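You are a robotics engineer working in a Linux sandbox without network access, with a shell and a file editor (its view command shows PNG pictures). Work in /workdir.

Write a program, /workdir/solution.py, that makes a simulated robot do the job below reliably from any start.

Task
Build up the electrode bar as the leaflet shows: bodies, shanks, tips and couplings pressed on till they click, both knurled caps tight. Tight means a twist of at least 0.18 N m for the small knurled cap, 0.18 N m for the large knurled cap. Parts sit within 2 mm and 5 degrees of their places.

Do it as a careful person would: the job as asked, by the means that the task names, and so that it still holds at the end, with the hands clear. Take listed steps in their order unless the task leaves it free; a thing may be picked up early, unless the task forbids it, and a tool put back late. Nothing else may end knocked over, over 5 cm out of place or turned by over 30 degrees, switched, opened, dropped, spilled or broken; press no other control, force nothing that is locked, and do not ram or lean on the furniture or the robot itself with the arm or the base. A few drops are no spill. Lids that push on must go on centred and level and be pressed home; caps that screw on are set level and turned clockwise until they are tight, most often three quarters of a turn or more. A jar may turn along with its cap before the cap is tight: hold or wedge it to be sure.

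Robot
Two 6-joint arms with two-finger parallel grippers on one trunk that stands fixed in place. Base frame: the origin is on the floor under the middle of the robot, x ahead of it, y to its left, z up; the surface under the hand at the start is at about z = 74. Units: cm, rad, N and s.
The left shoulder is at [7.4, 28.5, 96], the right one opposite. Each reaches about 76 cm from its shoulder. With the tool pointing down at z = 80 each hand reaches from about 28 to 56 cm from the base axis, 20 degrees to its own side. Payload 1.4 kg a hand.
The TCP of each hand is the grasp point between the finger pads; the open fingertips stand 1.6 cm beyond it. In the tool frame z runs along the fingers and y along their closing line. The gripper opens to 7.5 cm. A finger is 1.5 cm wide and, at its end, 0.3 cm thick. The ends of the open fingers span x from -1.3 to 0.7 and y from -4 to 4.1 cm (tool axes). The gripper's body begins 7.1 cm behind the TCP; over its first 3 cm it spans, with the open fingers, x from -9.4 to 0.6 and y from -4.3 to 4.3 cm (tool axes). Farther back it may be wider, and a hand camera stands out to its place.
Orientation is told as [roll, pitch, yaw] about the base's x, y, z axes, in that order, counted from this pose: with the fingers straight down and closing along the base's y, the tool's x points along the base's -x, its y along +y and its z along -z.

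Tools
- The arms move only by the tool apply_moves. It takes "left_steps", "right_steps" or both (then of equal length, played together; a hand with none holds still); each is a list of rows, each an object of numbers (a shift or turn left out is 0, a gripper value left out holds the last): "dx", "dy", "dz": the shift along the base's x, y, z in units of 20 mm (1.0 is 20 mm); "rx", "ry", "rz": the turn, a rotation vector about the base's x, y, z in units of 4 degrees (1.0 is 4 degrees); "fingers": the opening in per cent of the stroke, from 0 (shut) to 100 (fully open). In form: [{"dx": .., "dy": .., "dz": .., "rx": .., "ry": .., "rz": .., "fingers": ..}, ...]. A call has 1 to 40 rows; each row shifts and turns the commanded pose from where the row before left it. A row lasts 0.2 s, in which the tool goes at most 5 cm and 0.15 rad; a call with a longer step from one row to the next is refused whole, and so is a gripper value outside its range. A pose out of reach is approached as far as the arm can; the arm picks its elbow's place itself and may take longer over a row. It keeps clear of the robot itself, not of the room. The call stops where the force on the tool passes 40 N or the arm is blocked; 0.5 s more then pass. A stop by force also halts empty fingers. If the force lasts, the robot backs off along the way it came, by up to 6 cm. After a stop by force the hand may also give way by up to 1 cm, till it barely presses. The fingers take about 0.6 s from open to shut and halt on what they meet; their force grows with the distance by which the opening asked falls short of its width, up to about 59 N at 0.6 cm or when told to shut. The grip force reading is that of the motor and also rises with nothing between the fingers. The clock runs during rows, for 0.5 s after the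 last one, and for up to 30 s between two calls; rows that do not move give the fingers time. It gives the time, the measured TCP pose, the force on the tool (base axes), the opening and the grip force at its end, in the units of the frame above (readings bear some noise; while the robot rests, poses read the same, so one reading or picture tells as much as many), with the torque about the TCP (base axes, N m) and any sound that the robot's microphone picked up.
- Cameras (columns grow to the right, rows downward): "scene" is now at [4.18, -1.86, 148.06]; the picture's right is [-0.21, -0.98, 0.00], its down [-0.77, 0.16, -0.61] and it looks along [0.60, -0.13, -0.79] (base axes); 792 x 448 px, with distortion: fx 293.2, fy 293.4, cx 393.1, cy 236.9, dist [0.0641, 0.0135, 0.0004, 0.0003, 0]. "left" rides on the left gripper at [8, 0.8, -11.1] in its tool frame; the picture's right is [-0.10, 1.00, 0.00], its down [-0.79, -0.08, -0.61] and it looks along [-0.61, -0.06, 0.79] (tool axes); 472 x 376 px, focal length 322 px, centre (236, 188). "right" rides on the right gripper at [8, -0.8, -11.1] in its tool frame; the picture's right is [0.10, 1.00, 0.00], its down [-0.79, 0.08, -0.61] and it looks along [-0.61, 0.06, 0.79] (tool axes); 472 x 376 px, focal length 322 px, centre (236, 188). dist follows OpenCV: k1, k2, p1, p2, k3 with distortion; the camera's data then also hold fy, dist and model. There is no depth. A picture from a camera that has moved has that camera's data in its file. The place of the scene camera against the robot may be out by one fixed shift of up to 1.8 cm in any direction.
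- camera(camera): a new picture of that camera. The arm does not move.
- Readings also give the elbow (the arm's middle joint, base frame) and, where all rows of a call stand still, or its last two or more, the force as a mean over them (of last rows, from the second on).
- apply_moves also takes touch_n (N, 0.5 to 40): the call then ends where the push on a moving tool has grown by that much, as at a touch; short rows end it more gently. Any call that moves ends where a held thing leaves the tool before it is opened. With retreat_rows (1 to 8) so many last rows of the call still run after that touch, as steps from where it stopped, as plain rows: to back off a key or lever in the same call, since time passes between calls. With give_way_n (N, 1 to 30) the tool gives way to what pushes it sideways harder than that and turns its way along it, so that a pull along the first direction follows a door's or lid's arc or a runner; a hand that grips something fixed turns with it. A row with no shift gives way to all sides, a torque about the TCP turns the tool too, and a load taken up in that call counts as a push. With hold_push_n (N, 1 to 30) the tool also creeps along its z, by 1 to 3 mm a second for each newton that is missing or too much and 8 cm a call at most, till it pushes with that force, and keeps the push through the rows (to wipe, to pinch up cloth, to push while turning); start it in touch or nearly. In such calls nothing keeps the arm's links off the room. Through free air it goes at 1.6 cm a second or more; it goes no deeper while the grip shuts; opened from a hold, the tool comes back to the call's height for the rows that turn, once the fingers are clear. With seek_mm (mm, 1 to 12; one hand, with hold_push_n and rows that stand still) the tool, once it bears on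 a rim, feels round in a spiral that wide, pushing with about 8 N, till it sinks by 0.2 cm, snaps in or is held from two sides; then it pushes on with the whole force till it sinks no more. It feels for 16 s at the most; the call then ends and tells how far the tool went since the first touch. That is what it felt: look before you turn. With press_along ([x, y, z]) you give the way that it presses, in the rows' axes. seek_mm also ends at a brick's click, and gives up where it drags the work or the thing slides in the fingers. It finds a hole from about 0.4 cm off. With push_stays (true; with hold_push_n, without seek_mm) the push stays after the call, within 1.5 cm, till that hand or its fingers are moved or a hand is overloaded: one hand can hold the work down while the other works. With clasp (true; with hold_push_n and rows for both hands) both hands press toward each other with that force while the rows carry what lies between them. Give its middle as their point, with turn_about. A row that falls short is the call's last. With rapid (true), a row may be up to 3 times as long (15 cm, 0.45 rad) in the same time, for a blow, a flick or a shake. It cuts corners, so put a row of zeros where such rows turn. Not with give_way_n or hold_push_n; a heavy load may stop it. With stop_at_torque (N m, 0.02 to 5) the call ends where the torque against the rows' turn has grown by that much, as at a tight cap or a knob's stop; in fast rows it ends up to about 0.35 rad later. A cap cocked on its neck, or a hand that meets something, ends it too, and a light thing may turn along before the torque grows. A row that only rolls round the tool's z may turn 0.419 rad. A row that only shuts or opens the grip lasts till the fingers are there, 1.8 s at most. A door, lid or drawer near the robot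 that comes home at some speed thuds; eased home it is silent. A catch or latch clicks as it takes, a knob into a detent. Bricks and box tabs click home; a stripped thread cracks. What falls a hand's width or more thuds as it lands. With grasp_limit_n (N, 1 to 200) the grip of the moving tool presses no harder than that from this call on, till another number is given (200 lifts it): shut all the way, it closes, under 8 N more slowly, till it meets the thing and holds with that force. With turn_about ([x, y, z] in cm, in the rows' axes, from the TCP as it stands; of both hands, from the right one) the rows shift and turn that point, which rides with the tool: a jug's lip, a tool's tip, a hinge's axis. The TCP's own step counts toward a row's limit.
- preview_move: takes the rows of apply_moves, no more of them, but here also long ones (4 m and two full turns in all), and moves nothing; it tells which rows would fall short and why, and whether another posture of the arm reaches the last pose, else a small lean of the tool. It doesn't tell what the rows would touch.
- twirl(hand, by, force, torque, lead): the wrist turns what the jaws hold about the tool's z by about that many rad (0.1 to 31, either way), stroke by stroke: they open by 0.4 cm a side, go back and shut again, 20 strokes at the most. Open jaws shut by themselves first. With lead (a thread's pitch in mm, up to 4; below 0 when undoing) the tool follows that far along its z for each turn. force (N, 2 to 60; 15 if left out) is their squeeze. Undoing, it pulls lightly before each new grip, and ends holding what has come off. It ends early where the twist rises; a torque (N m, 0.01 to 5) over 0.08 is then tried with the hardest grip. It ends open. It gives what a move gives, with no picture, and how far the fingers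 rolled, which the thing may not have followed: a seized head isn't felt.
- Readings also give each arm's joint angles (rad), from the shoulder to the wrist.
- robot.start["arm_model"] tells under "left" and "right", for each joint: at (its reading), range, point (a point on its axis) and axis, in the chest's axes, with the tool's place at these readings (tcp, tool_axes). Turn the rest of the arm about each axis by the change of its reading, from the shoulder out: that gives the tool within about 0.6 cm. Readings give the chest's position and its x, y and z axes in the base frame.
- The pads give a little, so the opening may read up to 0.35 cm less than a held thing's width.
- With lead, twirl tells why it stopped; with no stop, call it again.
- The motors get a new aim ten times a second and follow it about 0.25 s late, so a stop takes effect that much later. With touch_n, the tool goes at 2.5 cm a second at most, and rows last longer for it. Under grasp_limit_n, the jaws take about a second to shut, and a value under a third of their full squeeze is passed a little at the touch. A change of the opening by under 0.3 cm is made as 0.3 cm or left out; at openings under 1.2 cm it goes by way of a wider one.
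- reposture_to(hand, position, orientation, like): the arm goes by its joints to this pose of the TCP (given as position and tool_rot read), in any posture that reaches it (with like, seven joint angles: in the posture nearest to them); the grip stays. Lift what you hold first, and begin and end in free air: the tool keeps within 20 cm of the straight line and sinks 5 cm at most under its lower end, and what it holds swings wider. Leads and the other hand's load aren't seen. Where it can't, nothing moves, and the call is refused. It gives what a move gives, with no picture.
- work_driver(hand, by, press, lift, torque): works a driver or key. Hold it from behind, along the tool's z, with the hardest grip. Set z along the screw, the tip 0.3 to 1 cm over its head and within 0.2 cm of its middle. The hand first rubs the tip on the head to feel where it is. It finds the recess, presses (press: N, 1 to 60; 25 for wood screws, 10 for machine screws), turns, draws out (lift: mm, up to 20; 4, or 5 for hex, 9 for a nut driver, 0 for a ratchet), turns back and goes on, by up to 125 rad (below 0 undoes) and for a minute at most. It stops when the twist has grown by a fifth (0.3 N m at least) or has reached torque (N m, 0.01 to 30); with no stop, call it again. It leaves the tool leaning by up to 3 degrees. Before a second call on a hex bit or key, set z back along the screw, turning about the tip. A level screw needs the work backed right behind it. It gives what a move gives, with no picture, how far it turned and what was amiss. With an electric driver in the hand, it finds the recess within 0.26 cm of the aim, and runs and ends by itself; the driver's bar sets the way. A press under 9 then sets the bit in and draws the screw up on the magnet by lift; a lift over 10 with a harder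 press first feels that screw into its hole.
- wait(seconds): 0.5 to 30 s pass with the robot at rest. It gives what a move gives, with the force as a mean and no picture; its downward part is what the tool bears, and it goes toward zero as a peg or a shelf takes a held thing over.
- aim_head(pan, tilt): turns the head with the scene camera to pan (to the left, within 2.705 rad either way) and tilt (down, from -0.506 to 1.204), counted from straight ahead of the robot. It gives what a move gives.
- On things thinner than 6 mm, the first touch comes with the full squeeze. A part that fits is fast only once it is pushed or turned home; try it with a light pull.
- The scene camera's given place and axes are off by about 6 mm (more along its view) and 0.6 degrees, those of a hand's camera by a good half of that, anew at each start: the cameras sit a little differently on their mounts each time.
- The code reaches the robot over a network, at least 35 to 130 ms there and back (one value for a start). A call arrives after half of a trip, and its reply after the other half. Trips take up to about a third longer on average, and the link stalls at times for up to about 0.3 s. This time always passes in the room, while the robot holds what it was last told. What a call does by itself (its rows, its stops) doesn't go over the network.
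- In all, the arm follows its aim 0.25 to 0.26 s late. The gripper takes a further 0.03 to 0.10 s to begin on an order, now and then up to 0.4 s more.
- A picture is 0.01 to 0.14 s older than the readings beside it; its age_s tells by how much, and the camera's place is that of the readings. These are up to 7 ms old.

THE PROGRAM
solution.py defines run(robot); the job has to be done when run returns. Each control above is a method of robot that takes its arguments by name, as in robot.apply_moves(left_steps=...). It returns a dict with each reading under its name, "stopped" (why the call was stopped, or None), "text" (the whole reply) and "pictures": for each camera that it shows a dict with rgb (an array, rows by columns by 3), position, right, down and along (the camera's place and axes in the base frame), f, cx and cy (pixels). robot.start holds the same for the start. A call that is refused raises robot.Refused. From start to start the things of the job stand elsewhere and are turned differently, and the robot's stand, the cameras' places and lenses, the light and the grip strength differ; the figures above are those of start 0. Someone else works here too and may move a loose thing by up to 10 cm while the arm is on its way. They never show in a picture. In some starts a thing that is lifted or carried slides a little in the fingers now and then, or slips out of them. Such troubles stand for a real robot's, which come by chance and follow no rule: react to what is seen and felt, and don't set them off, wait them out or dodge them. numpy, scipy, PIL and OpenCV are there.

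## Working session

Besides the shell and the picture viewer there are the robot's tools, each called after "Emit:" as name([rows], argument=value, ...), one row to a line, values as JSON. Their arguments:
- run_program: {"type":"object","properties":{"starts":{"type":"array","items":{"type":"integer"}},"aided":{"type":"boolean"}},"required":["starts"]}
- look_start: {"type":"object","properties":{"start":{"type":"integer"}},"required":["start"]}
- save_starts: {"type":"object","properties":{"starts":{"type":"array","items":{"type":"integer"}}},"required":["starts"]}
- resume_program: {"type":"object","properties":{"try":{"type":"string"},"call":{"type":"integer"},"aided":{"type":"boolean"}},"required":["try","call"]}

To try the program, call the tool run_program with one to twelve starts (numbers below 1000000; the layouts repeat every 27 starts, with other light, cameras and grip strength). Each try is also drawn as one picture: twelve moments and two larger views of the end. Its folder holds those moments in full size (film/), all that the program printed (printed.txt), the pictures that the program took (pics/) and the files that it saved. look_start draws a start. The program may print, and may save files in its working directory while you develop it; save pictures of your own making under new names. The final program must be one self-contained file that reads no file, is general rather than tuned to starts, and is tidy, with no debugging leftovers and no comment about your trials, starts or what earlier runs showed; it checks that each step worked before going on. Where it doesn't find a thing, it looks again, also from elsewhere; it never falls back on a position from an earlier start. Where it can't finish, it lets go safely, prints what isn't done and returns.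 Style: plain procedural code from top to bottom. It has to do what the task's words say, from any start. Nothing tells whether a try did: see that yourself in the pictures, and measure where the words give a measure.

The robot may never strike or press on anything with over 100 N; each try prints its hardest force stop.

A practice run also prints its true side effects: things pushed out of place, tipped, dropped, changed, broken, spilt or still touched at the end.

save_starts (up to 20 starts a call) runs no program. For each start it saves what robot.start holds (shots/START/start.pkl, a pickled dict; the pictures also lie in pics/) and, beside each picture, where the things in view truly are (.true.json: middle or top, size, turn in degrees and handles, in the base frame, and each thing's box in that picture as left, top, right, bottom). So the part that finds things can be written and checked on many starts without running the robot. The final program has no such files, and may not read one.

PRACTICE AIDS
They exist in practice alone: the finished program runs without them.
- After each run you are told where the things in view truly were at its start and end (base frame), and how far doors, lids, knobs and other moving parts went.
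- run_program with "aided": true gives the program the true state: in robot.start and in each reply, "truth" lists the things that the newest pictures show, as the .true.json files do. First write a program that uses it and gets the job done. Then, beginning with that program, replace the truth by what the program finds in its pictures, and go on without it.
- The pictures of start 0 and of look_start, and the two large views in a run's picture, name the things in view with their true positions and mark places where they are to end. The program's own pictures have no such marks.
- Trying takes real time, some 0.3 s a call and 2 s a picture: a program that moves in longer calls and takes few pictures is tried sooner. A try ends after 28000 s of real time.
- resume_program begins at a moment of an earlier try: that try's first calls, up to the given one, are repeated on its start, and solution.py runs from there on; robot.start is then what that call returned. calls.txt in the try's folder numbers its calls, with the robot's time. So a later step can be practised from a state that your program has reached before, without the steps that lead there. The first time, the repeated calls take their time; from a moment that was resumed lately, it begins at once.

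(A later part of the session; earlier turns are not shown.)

```bash
cd /workdir && cat src/p4_room.py src/p5_plan.py
```

```text
# ---------------------------------------------------------------------------------------------- room to move

MAP_CORNER, MAP_CELL, MAP_SIZE = np.array([10.0, -85.0]), 0.2, (450, 800)
MAP_RINGS = np.array([0, 0.2, 0.4, 0.6, 1.0, 1.4, 2.0])


def surface(piece, spacing):
    """Points spread over a convex piece."""
    shares = np.array([(i, j, 12 - i - j) for i in range(13) for j in range(13 - i)]) / 12
    points = np.vstack([piece, (shares @ piece[ConvexHull(piece).simplices]).reshape(-1, 3)])
    kept = []
    while len(points):
        kept.append(points[0])
        points = points[np.linalg.norm(points - points[0], axis=1) > 0.8 * spacing]
    return np.array(kept)


def hand_point_table():
    """Points on the shut hand: x, y, z, the side to which they open, and the room that they need."""
    rows = []
    for i, piece in enumerate(hand_pieces(0, True)):
        spacing, margin = ((0.55, 0.12), (1.2, 0.4), (2.0, 0.7))[min(i // 2, 2)]
        rows += [(*point, (1 - 2 * (i % 2)) * (i < 6), margin) for point in surface(piece, spacing)]
    return np.array(rows)


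HAND_POINTS = hand_point_table()


def hand_points(gap):
    return HAND_POINTS[:, :3] + np.outer(HAND_POINTS[:, 3], [0, gap / 2, 0]), HAND_POINTS[:, 4]


def carried(pos, rot, points):
    """Points given in a frame, for one pose of it or an array of poses."""
    return pos[..., None, :] + points @ np.swapaxes(rot, -1, -2)


def map_bench(without=()):
    """Maps the height of all that stands on the bench, and the highest within some distances."""
    heights = np.zeros(MAP_SIZE, np.float32)
    standing = [thing for thing in THINGS.values() if thing['state'] in ('loose', 'mounted') and thing['name'] not in without]
    for piece in bar_pieces() + [piece for thing in standing for piece in pieces_of(dict(thing, sunk=0.0))]:
        cells = (piece[:, :2] - MAP_CORNER) / MAP_CELL
        low, high = np.clip([np.floor(cells.min(0)), np.ceil(cells.max(0)) + 1], 0, MAP_SIZE).astype(int)
        places = np.stack(np.meshgrid(*map(np.arange, low, high), indexing='ij'), -1) * MAP_CELL + MAP_CORNER
        sides, faces = ConvexHull(piece[:, :2]).equations, ConvexHull(piece).equations
        faces = faces[faces[:, 2] > 0.05]
        inside = (places @ sides[:, :2].T + sides[:, 2] < 0.05).all(-1)
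        top = ((places @ faces[:, :2].T + faces[:, 3]) / -faces[:, 2]).min(-1)
        window = heights[low[0]:high[0], low[1]:high[1]]
        window[:] = np.maximum(window, top * inside)
    WORLD['heights'] = np.stack([grown(heights, round(ring / MAP_CELL)) for ring in MAP_RINGS], -1)


def heights_at(points):
    index = np.clip(np.rint((points[..., :2] - MAP_CORNER) / MAP_CELL).astype(int), 0, np.array(MAP_SIZE) - 1)
    return index[..., 0], index[..., 1]


def room_of(points, margins):
    """For each set of points, how much more room it has than it needs: to the things, and to the bench."""
    rows, columns = heights_at(points)
    near = points[..., 2] < WORLD['heights'][rows, columns, -1] + 2
    above = np.maximum(points[near][:, 2:] - WORLD['heights'][rows[near], columns[near]], 0)
    distance = np.full(near.shape, 2.0)
    distance[near] = np.hypot(above, np.r_[0, MAP_RINGS[1:] + MAP_RINGS[:-1]] / 2).min(1)
    return (distance - margins).min(-1), (points[..., 2] - TABLE - margins).min(-1)


def hand_room(pos, rot, gap, load=None):
    points, margins = hand_points(gap)
    if load is not None:
        extra = carried(*load['grasp'], np.vstack(load['pieces'])[::3])
        points, margins = np.vstack([points, extra]), np.r_[margins, np.full(len(extra), 0.3)]
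    return room_of(carried(pos, rot, points), margins)


def room_between_hands(pos, rot, gap, other_gap):
    """The spare room of a hand at poses given in the other hand's tool frame."""
    points, margins = hand_points(gap)
    points = carried(pos, rot, points).astype(np.float32)
    planes = [np.unique(ConvexHull(piece).equations.round(4), axis=0).astype(np.float32) for piece in hand_pieces(other_gap, True)]
    return (np.min([(points @ faces[:, :3].T + faces[:, 3]).max(-1) for faces in planes], axis=0) - margins).min(-1)


def room_between_arms(hand, q, other_q):
    """The spare room between the arms' links."""
    links = []
    for name, angles in ((hand, q), (OTHER[hand], other_q)):
        _, rot, joints, _ = true_chain(name, angles)
        ends = np.vstack([joints[1:5], joints[4] + 6 * rot[:, 2]])
        links.append(np.vstack([np.linspace(a, b, 5) for a, b in zip(ends, ends[1:])]))
    return np.linalg.norm(links[0][:, None] - links[1], axis=2).min() - 13


def relative(frame, pos, rot):
    """Poses as seen from a frame."""
    return (pos - frame[0]) @ frame[1], frame[1].T @ rot


def compose(frame, pos, rot):
    return frame[0] + (frame[1] @ pos[..., None])[..., 0], frame[1] @ rot


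def inverted(pos, rot):
    return -pos @ rot, rot.T


def backed(pos, rot, distance):
    """Tool poses drawn back along the fingers."""
    return pos - distance * rot[..., 2], rot


def room_on_the_way(hand, stations, gap):
    """The spare room at the poses that the hand passes as its joints move evenly from station to station."""
    other = ARM[OTHER[hand]]
    angles = [readings_for(hand, *station) for station in stations]
    angles = np.vstack([np.linspace(a, b, int(np.abs(b - a).max() / 0.04) + 2) for a, b in zip(angles, angles[1:])])
    pos, rot = (np.array(column) for column in zip(*(true_chain(hand, q)[:2] for q in angles)))
    room = np.minimum(*hand_room(pos, rot, gap, THINGS.get(ARM[hand]['held'])))
    if np.linalg.norm(pos - pose(OTHER[hand])[0], axis=1).min() < 50:
        room = np.minimum(room, room_between_hands(*relative(pose(OTHER[hand]), pos, rot), gap, other['gap']))
    return np.minimum(room, [room_between_arms(hand, q, other['q']) for q in angles])


def parking(hand):
    return np.array([20, 48 * SIDE[hand], 100.0]), tool_rotation(0.5 * SIDE[hand])


def lifted(hand, station):
    """Stations above or behind a station that the arm reaches, the nearest first."""
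    pos, rot = station
    inward = unit(np.array([6, 30 * SIDE[hand], pos[2]]) - pos)
    options = [pos + shift for shift in (6 * UP, -6 * rot[:, 2], 6 * UP + 5 * inward, 12 * UP + 4 * inward, 10 * UP + 12 * inward)]
    return [[]] + [[(option, rot)] for option in options if ease(hand, option, rot) > -0.2]


def travel(hand, pos, rot, gap=None):
    """Takes the hand to a pose by a way that is clear."""
    start, goal = pose(hand), (pos, rot)
    wide = max(ARM[hand]['gap'], gap or 0)
    home = [(np.array([30, 22 * SIDE[hand], 96.0]), tool_rotation(-0.3 * SIDE[hand]))]
    ways = [first + between + last for between in ([], home) for first in lifted(hand, start) for last in lifted(hand, goal)]
    best = (-np.inf, [])
    for way in sorted(ways, key=lambda way: len(way) + 3 * any(station is home[0] for station in way)):
        room = room_on_the_way(hand, [start, *way, goal], wide)
        needed = np.minimum(1.0, np.minimum(room[0] + 0.15 * np.arange(len(room)), room[-1] + 0.15 * np.arange(len(room))[::-1]))
        best = max(best, ((room - needed).min(), way), key=lambda option: option[0])
        if best[0] > -0.1:
            break
    if best[0] < -0.8:
        raise Trouble(f'the {hand} hand has no clear way')
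    angles = [ARM[hand]['q']] + [readings_for(hand, *station) for station in (*best[1], goal)]
    ARM[hand]['trim'] = np.zeros(6)
    must(play(hand, [step for a, b in zip(angles, angles[1:]) for step in jointwise(hand, a, b)] + [command_for(hand, angles[-1])], gap))


def park(hand):
    if np.linalg.norm(pose(hand)[0] - parking(hand)[0]) > 4:
        travel(hand, *parking(hand))


def viewpoint(hand, points, distance, earlier=(), gap=0.0):
    """The tool pose from which the hand's camera shows these points best, and from another side than before."""
    yaw, lean, roll, ray = (a.ravel() for a in np.meshgrid(np.arange(-160, 161, 16), np.arange(-24, 49, 12), (-15, 0, 15), (0.25, 0.45)))
    rot = tool_rotation(*np.radians([yaw, lean, roll]))
    rays = (rot @ np.stack([-np.sin(ray), 0 * ray, np.cos(ray)], -1)[..., None])[..., 0]
    mount, target = ARM[hand]['mount'], points.mean(0)
    rot, rays, far = np.tile(rot, (3, 1, 1)), np.tile(rays, (3, 1)), np.repeat([1, 1.25, 1.6], len(rot))
    eyes = target - distance * far[:, None] * rays
    pos = eyes - rot @ mount[0]
    reached = (ease(hand, pos, rot) > 0.2) & (pos[:, 0] > 20)
    pos, rot, rays, far, eyes = (a[reached] for a in (pos, rot, rays, far, eyes))
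    camera = dict(WORLD['lens'][hand], pos=mount[0], rot=mount[1])
    mask = grown(paint(np.zeros(camera['size'], np.uint8), camera, hand_pieces(gap, False)), 10)
    shown = unmasked(mask, project(camera, (points - pos[:, None]) @ rot))
    for step in (1.5, 3, 5):
        between = points + step * unit(eyes[:, None] - points)
        shown &= between[..., 2] > WORLD['heights'][(*heights_at(between), 0)]
    cost = 5 * (1 - shown.mean(1)) + 2 * (far - 1) + 3 * np.maximum(0.8 + rays[:, 2], 0)
    cost += 0.15 * np.linalg.norm(readings_for(hand, pos, rot) - ARM[hand]['q'], axis=1)
    for view in earlier:
        cost += 1.2 * np.exp(-(np.linalg.norm(rays - unit(target - view['pos']), axis=1) / 0.4) ** 2)
        cost += 0.5 * np.exp(-(np.linalg.norm(rot[:, :, 1] - view['tools'][view['name']][1][:, 1], axis=1) / 0.7) ** 2) if view['name'] == hand else 0
    for i in np.argsort(cost)[:200]:
        if min(hand_room(pos[i], rot[i], max(gap, 3), THINGS.get(ARM[hand]['held']))) > 1.0 and pos[i][2] > TABLE + 7:
            return pos[i], rot[i]
    raise Trouble(f'the {hand} hand finds no place to look from')


# ---------------------------------------------------------------------------------------------- planning

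BACK_OFF = 3.5
REGRIP_COST = 2.0
SLANTS = np.radians([0, 10, 20, 30, 40, 48, 55, 68, 90, 112, 125, -12, -25, -40, -48, -55, -68, -90, -112, -125])
ALL_ROUND = np.radians(np.arange(0, 360, 10))
PAD = np.array([[0.5, 0, 1.6], [-0.65, 0, 1.6], [-3.1, 0, -1.2], [0.6, 0, -1.2]])


def grip_drum(thing):
    """The stretch of a part that the fingers take: its low end, its high end and its radius."""
    return thing['drums'][-1] - [0, 0.4, 0] if 'pin' in thing['name'] else max(thing['drums'], key=lambda drum: drum[2])


def grasps_of(thing):
    """The ways to hold a part: its pose in the tool frame, the slant of its axis there, and a cost."""
    low, high, radius = grip_drum(thing)
    axis_points = np.arange(low + 0.025, high, 0.05)
    grasps = []
    for slant in SLANTS:
        rot = about(1, slant + np.pi)
        across = rot[:, 0] * np.sign(rot[2, 0])
        overhang = ((PAD[:2] - [-0.15, 0, 1.6]) @ across).max()
        steep = abs(slant) > 0.8
        for beyond in np.unique(np.minimum((0.85, 0.6, 0.35), thing['radius'] - 0.15)) if steep else (0.7,):
            options = []
            for level in np.arange(high + 0.2, low - 0.1, -max(0.25, (high - low) / 12)):
                pos = np.array([-0.15, 0, 1.6 - ((beyond - overhang) / across[2] if steep else 0.62)]) - level * rot[:, 2]
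                x, _, z = (pos + axis_points[:, None] * rot[:, 2]).T
                touching = axis_points[(z < 1.6) & (x < 0.5) & (x > -0.6 - 0.9 * (1.55 - z))]
                clear = 'pin' not in thing['name'] or ((PAD - pos) @ rot[:, 2]).min() > low + 0.1
                if len(touching) >= (12 if radius > 0.5 else 6) and touching.max() - level < 2.6 and clear:
                    cost = 2.5 * max(0, 1.35 - 0.05 * len(touching))
                    cost += steep * (0.2 * abs(touching.mean() - thing['length'] / 2) + 2 * max(0.7 - beyond, 0))
                    options.append(dict(pose=(pos, rot), slant=slant, level=level, cost=cost))
            if options:
                best = int(np.argmin([option['cost'] + 0.01 * abs(option['level'] - high + 1.2) for option in options]))
                grasps += [options[i] for i in sorted({0, best // 3, 2 * best // 3, best, (best + len(options)) // 2})]
    return grasps


def holds(hand, thing, places, grasps, lift, turns=ALL_ROUND):
    """For each place of a part, each grasp and each turn round its axis: the cost, the tool's pose and the opening."""
    frames = np.array([axis_frame(rot[:, 2]) for _, rot in places])[:, None, None] @ about(2, turns)
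    shift, spin = (np.array(column)[:, None] for column in zip(*(inverted(*grasp['pose']) for grasp in grasps)))
    pos, rot = compose((np.array([pos for pos, _ in places])[:, None, None], frames), shift, spin)
    cost, gaps = np.full(pos.shape[:3], np.inf), np.zeros(pos.shape[:3])
    index = np.nonzero((rot[..., 2, 2] < -0.5) & (np.abs(rot[..., 2, 1]) < 0.4))
    spare_reach = np.minimum(ease(hand, pos[index], rot[index]), ease(hand, pos[index] + lift * UP, rot[index]) + 0.1)
    index, spare_reach = tuple(i[spare_reach > 0] for i in index), spare_reach[spare_reach > 0]
    p, r = pos[index], rot[index]
    base = 2 * np.maximum(1 - spare_reach, 0) ** 2 + 2 * (1 + r[:, 2, 2]) + 6 * r[:, 2, 1] ** 2
    todo = np.ones(len(p), bool)
    for spare, extra in ((1.3, 0), (0.7, 0.8)):
        gap = max(2 * grip_drum(thing)[2] + spare, 1.3)
        things, bench = np.full((2, len(p)), -1.0)
        things[todo], bench[todo] = hand_room(p[todo], r[todo], gap)
        clear = (things > 0) & (bench > 0)
        things[clear] = np.minimum(things[clear], hand_room(*backed(p[clear], r[clear], 0.5 * BACK_OFF), gap)[0])
        total = base + extra + 5 * np.maximum(0.6 - things, 0) ** 2 + 3 * np.maximum(0.25 - bench, 0)
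        better = (things > 0) & (bench > 0) & (total < cost[index])
        chosen = tuple(i[better] for i in index)
        cost[chosen], gaps[chosen] = total[better], gap
        todo = (bench > 0) & (things > -0.4) & (things < 0.3)
    return dict(hand=hand, grasps=grasps, cost=cost + np.array([[grasp['cost']] for grasp in grasps]), pos=pos, rot=rot, gap=gaps)


def hold_in(table, place, grasp, turn_index=None):
    """One hold out of a table, at its best turn unless one is given."""
    at = place, grasp, table['cost'][place, grasp].argmin() if turn_index is None else turn_index
    return dict(hand=table['hand'], grasp=table['grasps'][grasp], cost=table['cost'][at], gap=table['gap'][at],
                tool=(table['pos'][at], table['rot'][at]))


def free_places(thing):
    """The part at poses in which it could rest on the bench with room round it, and a cost for each."""
    grid = np.stack(np.meshgrid(np.arange(27, 68, 3.0), np.arange(-57, 57, 3.0)), -1).reshape(-1, 2)
    inside = -(grid @ WORLD['floor'][:, :2].T + WORLD['floor'][:, 2]).max(1)
    taken = cv2.distanceTransform((WORLD['heights'][..., 0] == 0).astype(np.uint8), cv2.DIST_L2, 3) * MAP_CELL
    room = taken[heights_at(grid)] - thing['length'] / 2
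    costs = 0.2 * np.maximum(5 - inside, 0) + 0.25 * np.maximum(4 - room, 0) + 0.008 * np.linalg.norm(grid - middle_of(thing)[:2], axis=1)
    spots = [i for i in np.argsort(costs) if inside[i] > 0 and room[i] > 1.5][:90]
    stands = thing['rot'][2, 2] > 0.8 and 'tube' not in thing['name']
    rests = thing['rests'][:1] if stands else thing['rests'][1::2]
    places = [placed(thing, np.r_[grid[i], TABLE + height], rot) for i in spots for rot, height in rests]
    return places, np.repeat(costs[spots], len(rests)), ALL_ROUND[::2] if stands else np.radians([90, -90])


def plan(thing, seat):
    """The next leg of the cheapest way to get a part to its seat: the hold that takes it, the one that leaves it, and where."""
    map_bench([thing['name']])
    grasps = grasps_of(thing)
    picks = [holds(hand, thing, [(thing['pos'], thing['rot'])], grasps, thing['sunk'] + 2) for hand in ARM]
    finals = [holds(hand, thing, [(seat['pos'], seat['rot'])], grasps, seat['entries'][0] + 1.5) for hand in ARM]
    pick_cost, final_cost = (np.array([table['cost'][0].min(1) for table in tables]) for tables in (picks, finals))
    h, g = np.unravel_index(np.argmin(pick_cost + final_cost), pick_cost.shape)
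    best = dict(cost=pick_cost[h, g] + final_cost[h, g], pick=hold_in(picks[h], 0, g), drop=hold_in(finals[h], 0, g), place=None)
    if best['cost'] < pick_cost.min() + final_cost.min() + REGRIP_COST + 1 or np.isinf(pick_cost.min()):
        return best
    places, place_cost, turns = free_places(thing)
    if not places:
        return best
    resting = np.min([holds(hand, thing, [(place['pos'], place['rot']) for place in places[::7]], grasps, 2, turns)['cost'].min((0, 2))
                      for hand in ARM], axis=0)
    slants = np.array([grasp['slant'] for grasp in grasps])
    scores = [np.where(slants == slant, cost + resting, np.inf) for cost in (*pick_cost, *final_cost) for slant in SLANTS]
    useful = sorted({int(score.argmin()) for score in scores if np.isfinite(score.min())})
    if not useful:
        return best
    tables = [holds(hand, thing, [(place['pos'], place['rot']) for place in places], [grasps[g] for g in useful], 2, turns) for hand in ARM]
    rest_cost = np.array([table['cost'].min(2) for table in tables])
    to_go = (rest_cost + final_cost[:, None, useful]).min((0, 2))
    for _ in range(3):
        leaving = rest_cost + (to_go + place_cost)[:, None] + REGRIP_COST
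        to_go = np.minimum(to_go, (rest_cost + leaving.min(1, keepdims=True)).min((0, 2)))
    total = leaving + pick_cost[:, None, useful]
    h, p, g = np.unravel_index(np.argmin(total), total.shape)
    if total[h, p, g] < best['cost']:
        best = dict(cost=total[h, p, g], pick=hold_in(picks[h], 0, useful[g]), drop=hold_in(tables[h], p, g), place=places[p])
    return best
```

```bash
cd /workdir && cat src/p6_act.py; cat harness.py; cat dev_x1.py; cat lib.py
```

```text
# ---------------------------------------------------------------------------------------------- looking round

def wake(robot):
    WORLD.update(robot=robot, lens={})
    for name, shape in SHAPES.items():
        THINGS[name] = dict(shape, name=name, state='lost', pos=np.zeros(3), rot=np.eye(3), sunk=0.0)
    for hand in SIDE:
        ARM[hand] = dict(offset=np.zeros(6), shift=np.zeros(3), slack=np.zeros(6), mount=nominal_mount(hand),
                         sightings=[], calibrated=False, held=None)
    note(robot.start)
    for hand, arm in ARM.items():
        arm['command'] = arm['read']
        view = make_view(hand, robot.start['pictures'][hand])
        WORLD['lens'][hand] = dict(f=view['f'], centre=view['centre'], dist=None, size=view['image'].shape[:2])


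def look(hand, points, distance, earlier=(), gap=0.0):
    """Takes a picture of these points."""
    travel(hand, *viewpoint(hand, points, distance, earlier, gap), gap)
    play({hand: [ARM[hand]['command']]})
    return photograph(hand)


def patch(middle, half):
    """Points on the bench round a place."""
    steps = np.linspace(-half, half, 5)
    return np.array([(middle[0] + x, middle[1] + y, TABLE + 1.5) for x in steps for y in steps])


def find_furniture(scene):
    """Finds the leaflet and the holders in a picture from the head, which is first lined up with the bar."""
    camera = camera_on_bar(scene)
    fit_bar(camera, arm_mask(scene), (8, 6, 4, 3, 2, 2), spread(1.5, 1.5, 1.5, .01, .01, .01))
    scene['pos'], scene['rot'] = compose(WORLD['bar'], camera['pos'], camera['rot'])
    for name in FURNITURE:
        THINGS[name]['state'] = 'lost'
    for name in FURNITURE:
        search([name], [scene])
    map_bench()


def calibrate_hand(hand):
    """Looks at the bar from several sides to learn where the hand truly is. Gives the pictures."""
    arm, views = ARM[hand], []
    line = np.stack(np.meshgrid((-3, 3), np.linspace(-16, 16, 9), [BAR_TOP]), -1).reshape(-1, 3)
    for distance, gap in ((33, 7.5), (28, 0), (26, 3.5), (26, 0), (30, 0), (34, 0)):
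        near = line[line[:, 1] * SIDE[hand] > (-20 if distance > 29 else -5)]
        views.append(look(hand, carried(*WORLD['bar'], near), distance, views, gap))
        fit_mount(hand, views)
        place_view(views[-1])
        sight_bar(views[-1], arm_mask(views[-1], 6))
        calibrate()
        arm['calibrated'] = len(arm['sightings']) > 1
        if len(arm['sightings']) > 3:
            return views
    raise Trouble(f"the {hand} hand can't be calibrated")


def sweep(hand):
    """Pictures of the bench on this hand's side."""
    middle = WORLD['bar'][0]
    places = ((62, 8), (64, 26), (58, 44), (38, 42), (38, 24), (35, 6))
    return [look(hand, patch((x, middle[1] + y * SIDE[hand]), 10), 31) for x, y in places]


def survey():
    """Calibrates both hands and finds everything on the bench."""
    play({hand: jointwise(hand, ARM[hand]['command'], parking(hand)) for hand in ARM})
    note(WORLD['robot'].aim_head(pan=-0.1, tilt=0.98))
    scene = photograph('scene')
    find_bar(scene)
    find_furniture(scene)
    views = []
    for hand in ARM:
        fit_mount(hand, [make_view(hand, WORLD['robot'].start['pictures'][hand])])
    for hand in ARM:
        views += calibrate_hand(hand)
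        find_furniture(scene)
        views += sweep(hand)
        park(hand)
    for view in views:
        place_view(view)
    for name in FURNITURE:
        THINGS[name] = settle(THINGS[name], views + [scene])
    search([name for name in THINGS if name not in FURNITURE], views)
    map_bench()


# ---------------------------------------------------------------------------------------------- handling

def reach(hand, pos, rot, tolerance=0.08, gap=None, step=3.0):
    """Moves to a pose nearby and corrects till the tool is there."""
    for _ in range(5):
        now = pose(hand)
        if np.linalg.norm(now[0] - pos) + 4 * np.linalg.norm(turn_vector(rot @ now[1].T)) < 2 * tolerance and gap is None:
            break
        reply = move(hand, pos, rot, gap, step)
        gap = None
        if reply['stopped']:
            raise Trouble(f"the {hand} hand was stopped: {reply['stopped']}")


def held_part(hand):
    """The part in a hand, at its present pose."""
    thing = THINGS[ARM[hand]['held']]
    thing['pos'], thing['rot'] = compose(pose(hand), *thing['grasp'])
    return thing


def tool_for(thing, grasp, near):
    """The tool pose that holds the part by this grasp, turned round its axis as little as can be from a given one."""
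    axis = (near[1] @ grasp[1])[:, 2]
    tilt = np.cross(axis, thing['rot'][:, 2])
    rot = turn(unit(tilt) * angle_between(axis, thing['rot'][:, 2])) @ near[1]
    return thing['pos'] - rot @ grasp[0], rot


def close_on(hand, thing):
    """Shuts the fingers on a part and checks its width."""
    set_gap(hand, 0)
    thing.update(state='held', sunk=0.0, grasp=relative(pose(hand), thing['pos'], thing['rot']))
    pos, rot = thing['grasp']
    axis = unit(rot[:, 2] * [1, 0, 1])
    thing['grasp'] = (pos * [1, 0, 1], about(1, np.arctan2(axis[0], axis[2])))
    ARM[hand]['held'] = thing['name']
    print('gap', hand, thing['name'], ARM[hand]['gap'], 2 * grip_drum(thing)[2], 'y', pos[1])


def run(robot):
    import sys, pickle, time, traceback
    np.set_printoptions(precision=2, suppress=True, linewidth=200)
    real = sys.stdout; sys.stdout = open('out.txt', 'w', buffering=1); t0 = time.time()
    f = open('log.pkl', 'wb'); pickle.dump(('start', {}, robot.start), f)
    class Proxy:
        Refused = robot.Refused; start = robot.start; n = 0; truth = robot.start.get('truth'); t = 0
        def __getattr__(s, name):
            def g(**k):
                r = getattr(robot, name)(**k); s.n += 1
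                pickle.dump((name, k, r), f); f.flush()
                if r.get('truth'): s.truth = r['truth']
                s.t = r.get('time', s.t)
                ex = [l for l in r['text'].split('\n') if not l.startswith(('time', 'left_', 'right_', 'chest', 'head', 'left joints', 'right joints', 'taken'))]
                if ex: print(f'   !! #{s.n} t={s.t}', name, {a: b for a, b in k.items() if 'steps' not in a}, ex)
                return r
            return g
    try:
        main(Proxy())
    except Exception:
        print(traceback.format_exc()); print('CRASH', file=real)
    print('real', round(time.time() - t0), 'cpu', round(time.process_time())); sys.stdout = real


def save(tag):
    import pickle
    pickle.dump((WORLD['robot'].n, {k: v for k, v in WORLD.items() if k not in ('robot', 'heights')}, ARM, THINGS), open(f'state_{tag}.pkl', 'wb')); print('saved', tag, WORLD['robot'].n)
def load(robot, path):
    import pickle
    n, w, a, t = pickle.load(open(path, 'rb')); WORLD.update(w, robot=robot); ARM.update(a); THINGS.update(t); map_bench()
def show(hand, tag, target=None):
    p, r = pose(hand); a = ARM[hand]
    print(f"#{WORLD['robot'].n} t={WORLD['robot'].t:.1f}", tag, hand, p, '' if target is None else f'err {p - target[0]} {np.degrees(turn_vector(r @ target[1].T))}', 'cmd-read', a['command'][0] - a['read'][0], 'F', a['force'], 'gap', a['gap'])
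def true_of(name):
    w = name.split()
    return [(t['centre'], t['tilt'], t['yaw']) for t in WORLD['robot'].truth or [] if t['name'].split()[-1] == w[-1] and (w[-1] == 'tip' or t['name'].split()[0] == w[0])]
def x_pick(pick, name):
    hand = pick['hand']; thing = THINGS[name]; tool = pick['tool']
    travel(hand, *backed(*tool, BACK_OFF), pick['gap']); show(hand, 'pre', backed(*tool, BACK_OFF))
    reach(hand, *backed(*tool, BACK_OFF), 0.2); view = photograph(hand)
    f = refine(thing, view, resting_prior(thing, 0.05)); print('look', f['fit'], f['seen'], change_of(thing, f), middle_of(f), true_of(name))
    if f['fit'] > .5: thing.update(f)
    tool = tool_for(thing, pick['grasp']['pose'], tool)
    move(hand, *backed(*tool, 1.2)); show(hand, 'near', backed(*tool, 1.2))
    move(hand, *tool); show(hand, 'at', tool)
    reach(hand, *tool); show(hand, 'at', tool)
    close_on(hand, thing); show(hand, 'shut', tool)
    move(hand, tool[0] + 4 * UP, tool[1]); show(hand, 'lifted'); x_inhand(hand)
def x_inhand(hand):
    view = photograph(hand); thing = held_part(hand)
    f = refine(thing, view, spread(.3, .3, .3, .05, .05, .05)); print('in hand', f['fit'], f['seen'], change_of(thing, f)[:3] @ pose(hand)[1], middle_of(thing), thing['rot'][:, 2], true_of(thing['name']))
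def x_pass(route, passes, name):
    giver, taker = route['pick']['hand'], route['final']['hand']; thing = THINGS[name]; width = 2 * grip_drum(thing)[2]
    _, a, b = passes[(giver, route['pick']['grasp']['index'], route['final']['grasp']['index'])]
    travel(giver, *a); reach(giver, *a, 0.3); held_part(giver)
    b = tool_for(thing, route['final']['grasp']['pose'], b)
    travel(taker, *backed(*b, 4), width + 1.4); reach(taker, *backed(*b, 4), .2); view = photograph(taker); photograph(giver)
    f = refine(thing, view, spread(.2, .2, .2, .05, .05, .05)); print('taker look', f['fit'], f['seen'], change_of(thing, f)[:3] @ b[1], middle_of(thing), true_of(name))
    move(taker, *backed(*b, 1.5)); reach(taker, *b); show(taker, 'at', b); photograph(taker); held_part(giver)
    close_on(taker, thing); show(taker, 'shut', b); show(giver, 'giver', a)
    set_gap(giver, width + 1.4); ARM[giver]['held'] = None
    move(giver, *backed(*pose(giver), 5)); show(taker, 'has', b); x_inhand(taker); park(giver)
def x_insert(final, seat, name, depth, off=(0, 0)):
    hand = final['hand']; thing = THINGS[name]; robot = WORLD['robot']
    tool = tool_for(seat, thing['grasp'], final['tool']); over = (tool[0] + (depth + 2.5) * UP, tool[1])
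    travel(hand, *over); reach(hand, *over, .2); x_inhand(hand); save(name.replace(' ', '_') + '_over')
    low = (tool[0] + (depth + .4) * UP + [*off, 0], tool[1]); reach(hand, *low, .05); show(hand, 'low', low); photograph(hand)
    r = play({hand: [ARM[hand]['command']] * 10}, hold_push_n=25, seek_mm=5, press_along=[0, 0, -1]); show(hand, 'pushed', tool)
    x_inhand(hand)
    set_gap(hand, final['gap']); show(hand, 'open', tool); ARM[hand]['held'] = None
    move(hand, *backed(*pose(hand), 4)); photograph(hand); print('truth', true_of(name)); thing.update(pos=seat['pos'], rot=seat['rot'], state='mounted'); map_bench()
def x_part(name, hole, z, depth):
    thing = THINGS[name]; map_bench([name]); G = grasps_of(thing)
    seat = dict(thing, pos=WORLD['bar'][0] + WORLD['bar'][1] @ [0, HOLES[hole][0], z], rot=np.eye(3))
    picks = [o for h in SIDE for o in holds(h, thing, G, 3).values()]
    finals = [o for h in SIDE for o in holds(h, seat, [g for g in G if abs(g['slant']) < .75], 3).values()]
    passes = {}; route = route_from(thing, picks, finals, passes); print('=====', name, route['cost'])
    if route['cost'] > 50: return
    for k in ('pick', 'final'): o = route[k]; print('    ', k, o['hand'], 'slant %.0f level %.2f cost %.2f gap %.1f' % (np.degrees(o['grasp']['slant']), o['grasp']['level'], o['cost'], o['gap']))
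    park(OTHER[route['pick']['hand']]); x_pick(route['pick'], name)
    if route['pick']['hand'] != route['final']['hand']: x_pass(route, passes, name)
    x_insert(route['final'], seat, name, depth); save(name.replace(' ', '_'))
def report():
    for h, a in ARM.items(): print(h, len(a['sightings']), np.degrees(a['offset']), a['shift'], a['mount'][0])
    print('bar', WORLD['bar'][0], np.degrees(turn_vector(WORLD['bar'][1])))
    for t in THINGS.values(): print(t['name'], t['state'], middle_of(t), t['rot'][:, 2], '%.2f' % t.get('fit', 0))
# offline helpers: load the sources and replay logs
import glob, pickle, json, os, sys
import numpy as np, cv2
np.set_printoptions(precision=2, suppress=True, linewidth=200)
for _f in sorted(glob.glob('/workdir/src/p*.py')):
    exec(compile(open(_f).read(), _f, 'exec'))
def records(run):
    out = []
    with open(f'/workdir/runs/{run}/log.pkl', 'rb') as f:
        while True:
            try: out.append(pickle.load(f))
            except EOFError: return out
def reset(start):
    ARM.clear(); WORLD.clear()
    for hand in SIDE:
        ARM[hand] = dict(offset=np.zeros(6), shift=np.zeros(3), slack=np.zeros(6), mount=nominal_mount(hand), sightings=[], calibrated=False, held=None)
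    note(start)
    for hand in SIDE: ARM[hand]['command'] = ARM[hand]['read']
def layout(n):
    things = {}
    for f in glob.glob(f'/workdir/shots/{n}/pics/*.true.json'):
        for t in json.load(open(f))['things']: things[(t['name'], tuple(t['centre']))] = t
    return list(things.values())
def montage(tiles, cols, path):
    H = max(t.shape[0] for t in tiles); W = max(t.shape[1] for t in tiles)
    tiles = [np.pad(np.clip(t, 0, 255).astype(np.uint8), ((0, H - t.shape[0]), (0, W - t.shape[1]), (0, 0))) for t in tiles]
    while len(tiles) % cols: tiles.append(tiles[0] * 0)
    cv2.imwrite(path, np.vstack([np.hstack(tiles[i:i + cols]) for i in range(0, len(tiles), cols)])[..., ::-1])
def replay_survey(run, hands=('right', 'left')):
    R = records(run); reset(R[0][2]); views = []
    for hand in SIDE: fit_mount(hand, [make_view(hand, R[0][2]['pictures'][hand])])
    for i, (name, k, r) in enumerate(R[1:], 1):
        note(r)
        if name != 'camera': continue
        v = make_view(k['camera'], r['pictures'][k['camera']]); v['n'] = i; v['raw'] = r['pictures'][k['camera']]['rgb']; views.append(v)
        if v['name'] == 'scene': find_bar(v); continue
        if v['name'] not in hands: continue
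        own = [u for u in views if u['name'] == v['name']]
        if len(own) <= 4:
            sight_bar(v, arm_mask(v, 6)); calibrate()
            if len(own) == 4: fit_mount(v['name'], own); ARM[v['name']]['calibrated'] = True; calibrate()
    for v in views: place_view(v)
    return views
def part_axis(t):
    a, b = np.radians(t['yaw']), np.radians(t['tilt'])
    return np.array([-np.cos(a) * np.sin(b), -np.sin(a) * np.sin(b), np.cos(b)])
def fresh_things():
    THINGS.clear()
    for name, shape in SHAPES.items(): THINGS[name] = dict(shape, name=name, state='lost', pos=np.zeros(3), rot=np.eye(3), sunk=0.0)
def short_name(n):
    w = n.split()
    return 'tip' if w[-1] == 'tip' else w[0] + ' ' + w[-1]
def drawn(view, things=None, k=1):
    im = cv2.resize(np.clip(view.get('raw', view['image']), 0, 255).astype(np.uint8), None, fx=k, fy=k, interpolation=cv2.INTER_CUBIC)
    for t in things if things is not None else THINGS.values():
        if t['state'] == 'lost' or not in_picture(view, middle_of(t), 5): continue
        px = (outline(view, t)[1] + .5) * k - .5
        for p in px: cv2.circle(im, (int(round(p[0])), int(round(p[1]))), 0, (255, 0, 255), 1)
    return im if view['name'] == 'scene' else np.ascontiguousarray(im[::-1, ::-1])
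def compare(truth):
    for t in THINGS.values():
        c = [u for u in truth if short_name(u['name']) == short_name(t['name'])]
        if t['state'] == 'lost': print(f"{t['name']:14s} LOST", [u['centre'] for u in c]); continue
        m = middle_of(t); u = min(c, key=lambda u: np.linalg.norm(u['centre'] - m)) if c else None
        print(f"{t['name']:14s} {m} fit {t['fit']:.2f} seen {t['seen']:.2f} axis {t['rot'][:,2]}", '' if u is None else f"err {m - u['centre']} dir {t['rot'][:,2] @ part_axis(u):.2f}")
def replay006(n, skip=1):
    L = pickle.load(open(f'/workdir/runs/006_start{n}/log.pkl', 'rb')); S = pickle.load(open(f'/workdir/shots/{n}/start.pkl', 'rb'))
    reset(S); views = []
    WORLD['bar'] = (np.array([46.8, -12, 74.]), about(2, -0.03))
    for d in L:
        note(d['r'])
        v = make_view(d['cam'], d['pic']); v['raw'] = d['pic']['rgb']; views.append(v)
    views = [v for v in views if v['name'] != 'scene']
    for h in SIDE: fit_mount(h, [v for v in views if v['name'] == h][::3])
    for v in views[::skip]:
        place_view(v); c = sight_bar(v, arm_mask(v, 6)); v['cam'] = c; calibrate()
        if len(ARM[v['name']]['sightings']) >= 4: ARM[v['name']]['calibrated'] = True
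    for v in views: place_view(v)
    return views
def true_thing(t):
    name = short_name(t['name']); name = 'first tip' if name == 'tip' else name
    if 'holder' in name: return None
    ax = part_axis(t) * (-1 if name == 'long shank' else 1)
    return placed(dict(SHAPES[name], name=name, state='loose'), np.array(t['centre']), axis_frame(ax), 2.2 if 'tube' in name else 0.0)
def closeup(view, thing, half=4.0, size=200, ev=False):
    m = middle_of(thing); c = project(view, m); r = half * view['f'] / np.linalg.norm(m - view['pos']); k = size / (2 * r)
    M = np.array([[-k, 0, size / 2 + k * c[0]], [0, -k, size / 2 + k * c[1]]])
    src = np.clip(view.get('raw', view['image']), 0, 255).astype(np.uint8) if not ev else np.dstack([(127 + 127 * weighed(view, thing)).astype(np.uint8)] * 3)
    im = cv2.warpAffine(src, M, (size, size), flags=cv2.INTER_CUBIC)
    for p in outline(view, thing)[1]: cv2.circle(im, tuple(int(round(x)) for x in M @ np.r_[p, 1]), 0, (255, 0, 255), 1)
    cv2.putText(im, '%s %.2f' % (thing['name'], thing.get('fit', 0)), (2, 10), 0, .4, (255, 255, 0), 1)
    return im
```

```bash
cd /workdir; cat tmp/t16.py tmp/t18.py; cat dev_survey.py; ls pics shots start0/pics | head -60
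```

```text
import sys; sys.path.insert(0,'/workdir')
from lib import *
import time
n,w,a,t=pickle.load(open('runs/009_start1/state_survey.pkl','rb')); WORLD.update(w); ARM.update(a); THINGS.update(t)
THINGS['short tube'].update(placed(THINGS['short tube'],np.array([50.05,20.55,77.5]),np.eye(3),2.2),state='loose')
WORLD['floor']=ConvexHull(np.array([middle_of(t)[:2] for t in THINGS.values() if t['name']!='leaflet'])).equations
def d(h): return '%s s%.0f l%.2f c%.2f yaw%.0f'%(h['hand'],np.degrees(h['grasp']['slant']),h['grasp']['level'],h['cost'],np.degrees(np.arctan2(-h['tool'][1][1,0],-h['tool'][1][0,0])))
for name in STEPS:
    th=THINGS[name]; print(name,len(grasps_of(th)))
    for k in range(4):
        t0=time.time(); p=plan(th,seat_of(name))
        print('    %.1fs cost %.2f'%(time.time()-t0,p['cost']),d(p['pick']),'->',d(p['drop']),None if p['place'] is None else (middle_of(p['place']),p['place']['rot'][:,2]))
        if p['place'] is None: break
        th.update(p['place'])
    th.update(seat_of(name),state='mounted')
import sys; sys.path.insert(0,'/workdir')
from lib import *
S=pickle.load(open('shots/1/start.pkl','rb')); reset(S); fresh_things(); WORLD['bar']=(np.array([150,0,74.]),np.eye(3)); WORLD['heights']=np.zeros(MAP_SIZE+(7,),np.float32)
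G={}; cnt=0
for s in range(20):
    seen=set()
    for t in layout(s):
        if short_name(t['name']) not in list(STEPS)+['tip']: continue
        key=(t['name'],round(t['centre'][0]),round(t['centre'][1]))
        if key in seen: continue
        seen.add(key); cnt+=1
        th=true_thing(t); g=G.setdefault(th['name'],grasps_of(th))
        c=[holds(h,th,[(th['pos'],th['rot'])],g,2)['cost'][0].min(1) for h in ARM]
        h=int(np.argmin([x.min() for x in c])); m=np.array(t['centre']); d=m[:2]-[6,30*(1-2*h)]
        if c[h].min()>1.8: print(s,th['name'],m,'tilt',t['tilt'],'dist %.1f'%np.linalg.norm(d),'radial %.2f'%abs(unit(d)@th['rot'][:2,2]),'cost %.2f'%c[h].min(),'slant %.0f'%np.degrees(g[c[h].argmin()]['slant']))
print(cnt)


def viewpoint(hand, target, distance, direction):
    yaw, lean, roll = [a.ravel() for a in np.meshgrid(np.radians(np.arange(-150, 151, 10)), np.radians(np.arange(-20, 51, 5)), np.radians([-20, -10, 0, 10, 20]))]
    rots = tool_rotation(yaw, lean, roll)
    rays = rots @ unit(np.array([-0.38, 0, 0.92]))
    places = target - distance * rays - rots @ nominal_mount(hand)[0]
    cost = np.arccos(np.clip(rays @ unit(np.array(direction, float)), -1, 1)) + 0.3 * np.abs(roll) + 0.2 * np.abs(lean) + 0.03*np.abs(yaw)
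    cost += 100 * (ease(hand, places, rots) < 0.3) + 100 * (places[:, 2] < 90) + 100 * (places[:, 0] > 54)+ 100 * (places[:, 0] < 22)
    i = np.argmin(cost)
    return (places[i], rots[i]) if cost[i] < 50 else None

def swing(hand, pos, rot, gap=None):
    return play({hand: jointwise(hand, ARM[hand]['command'], as_read(hand, pos, rot))}, gap)

def begin(robot):
    WORLD['robot'] = robot
    for hand in SIDE:
        ARM[hand] = dict(offset=np.zeros(6), slack=np.zeros(6), mount=nominal_mount(hand), sightings=[], calibrated=False, held=None)
    note(robot.start)
    for hand in SIDE:
        ARM[hand]['command'] = ARM[hand]['read']
        fit_mount(hand, [make_view(hand, robot.start['pictures'][hand])])
def park(hand): return np.array([20, 48 * SIDE[hand], 100.]), tool_rotation(0.5 * SIDE[hand])
def main(robot):
    begin(robot)
    play({h: jointwise(h, ARM[h]['command'], park(h)) for h in SIDE})
    note(robot.aim_head(pan=-0.1, tilt=0.98))
    scene = photograph('scene'); find_bar(scene); print('bar', WORLD['bar'][0], turn_vector(WORLD['bar'][1]))
    for hand in ('right', 'left'):
        s = SIDE[hand]; views = []
        for y, dist, d, gap in ((5 * s, 30, (.45, 0, -.9), 7.5), (7 * s, 27, (.3, -.6 * s, -.8), 0), (8 * s, 26, (.35, .5 * s, -.8), 0), (2 * s, 26, (.8, -.3 * s, -.6), 3.5)):
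            bp, br = WORLD['bar']
            v = viewpoint(hand, bp + br @ [0, y, 3], dist, d)
            if v is None: print('no view'); continue
            swing(hand, *v, gap); set_gap(hand, gap); view = photograph(hand); views.append(view)
            cam = sight_bar(view, arm_mask(view, 6)); calibrate()
            print(hand, cam is not None, np.degrees(ARM[hand]['offset']), WORLD['bar'][0])
        fit_mount(hand, views); ARM[hand]['calibrated'] = True; calibrate()
        for x, y in ((36, 12), (36, 42), (58, 45), (64, 18)):
            v = viewpoint(hand, np.array([x, -7 + y * s, 75.]), 36, (.2, 0, -1))
            if v is None: print('no view'); continue
            swing(hand, *v, 0); photograph(hand)
        swing(hand, *park(hand))
    for h in SIDE: print(h, np.degrees(ARM[h]['offset']), ARM[h]['mount'][0])
    print('bar', WORLD['bar'][0], np.degrees(turn_vector(WORLD['bar'][1])))
pics:

shots:
0
1
10
11
12
13
14
15
16
17
18
19
2
27
28
3
4
5
54
6
7
8
9

start0/pics:
000_left.json
000_left.png
000_right.json
000_right.png
000_scene.json
000_scene.png
```

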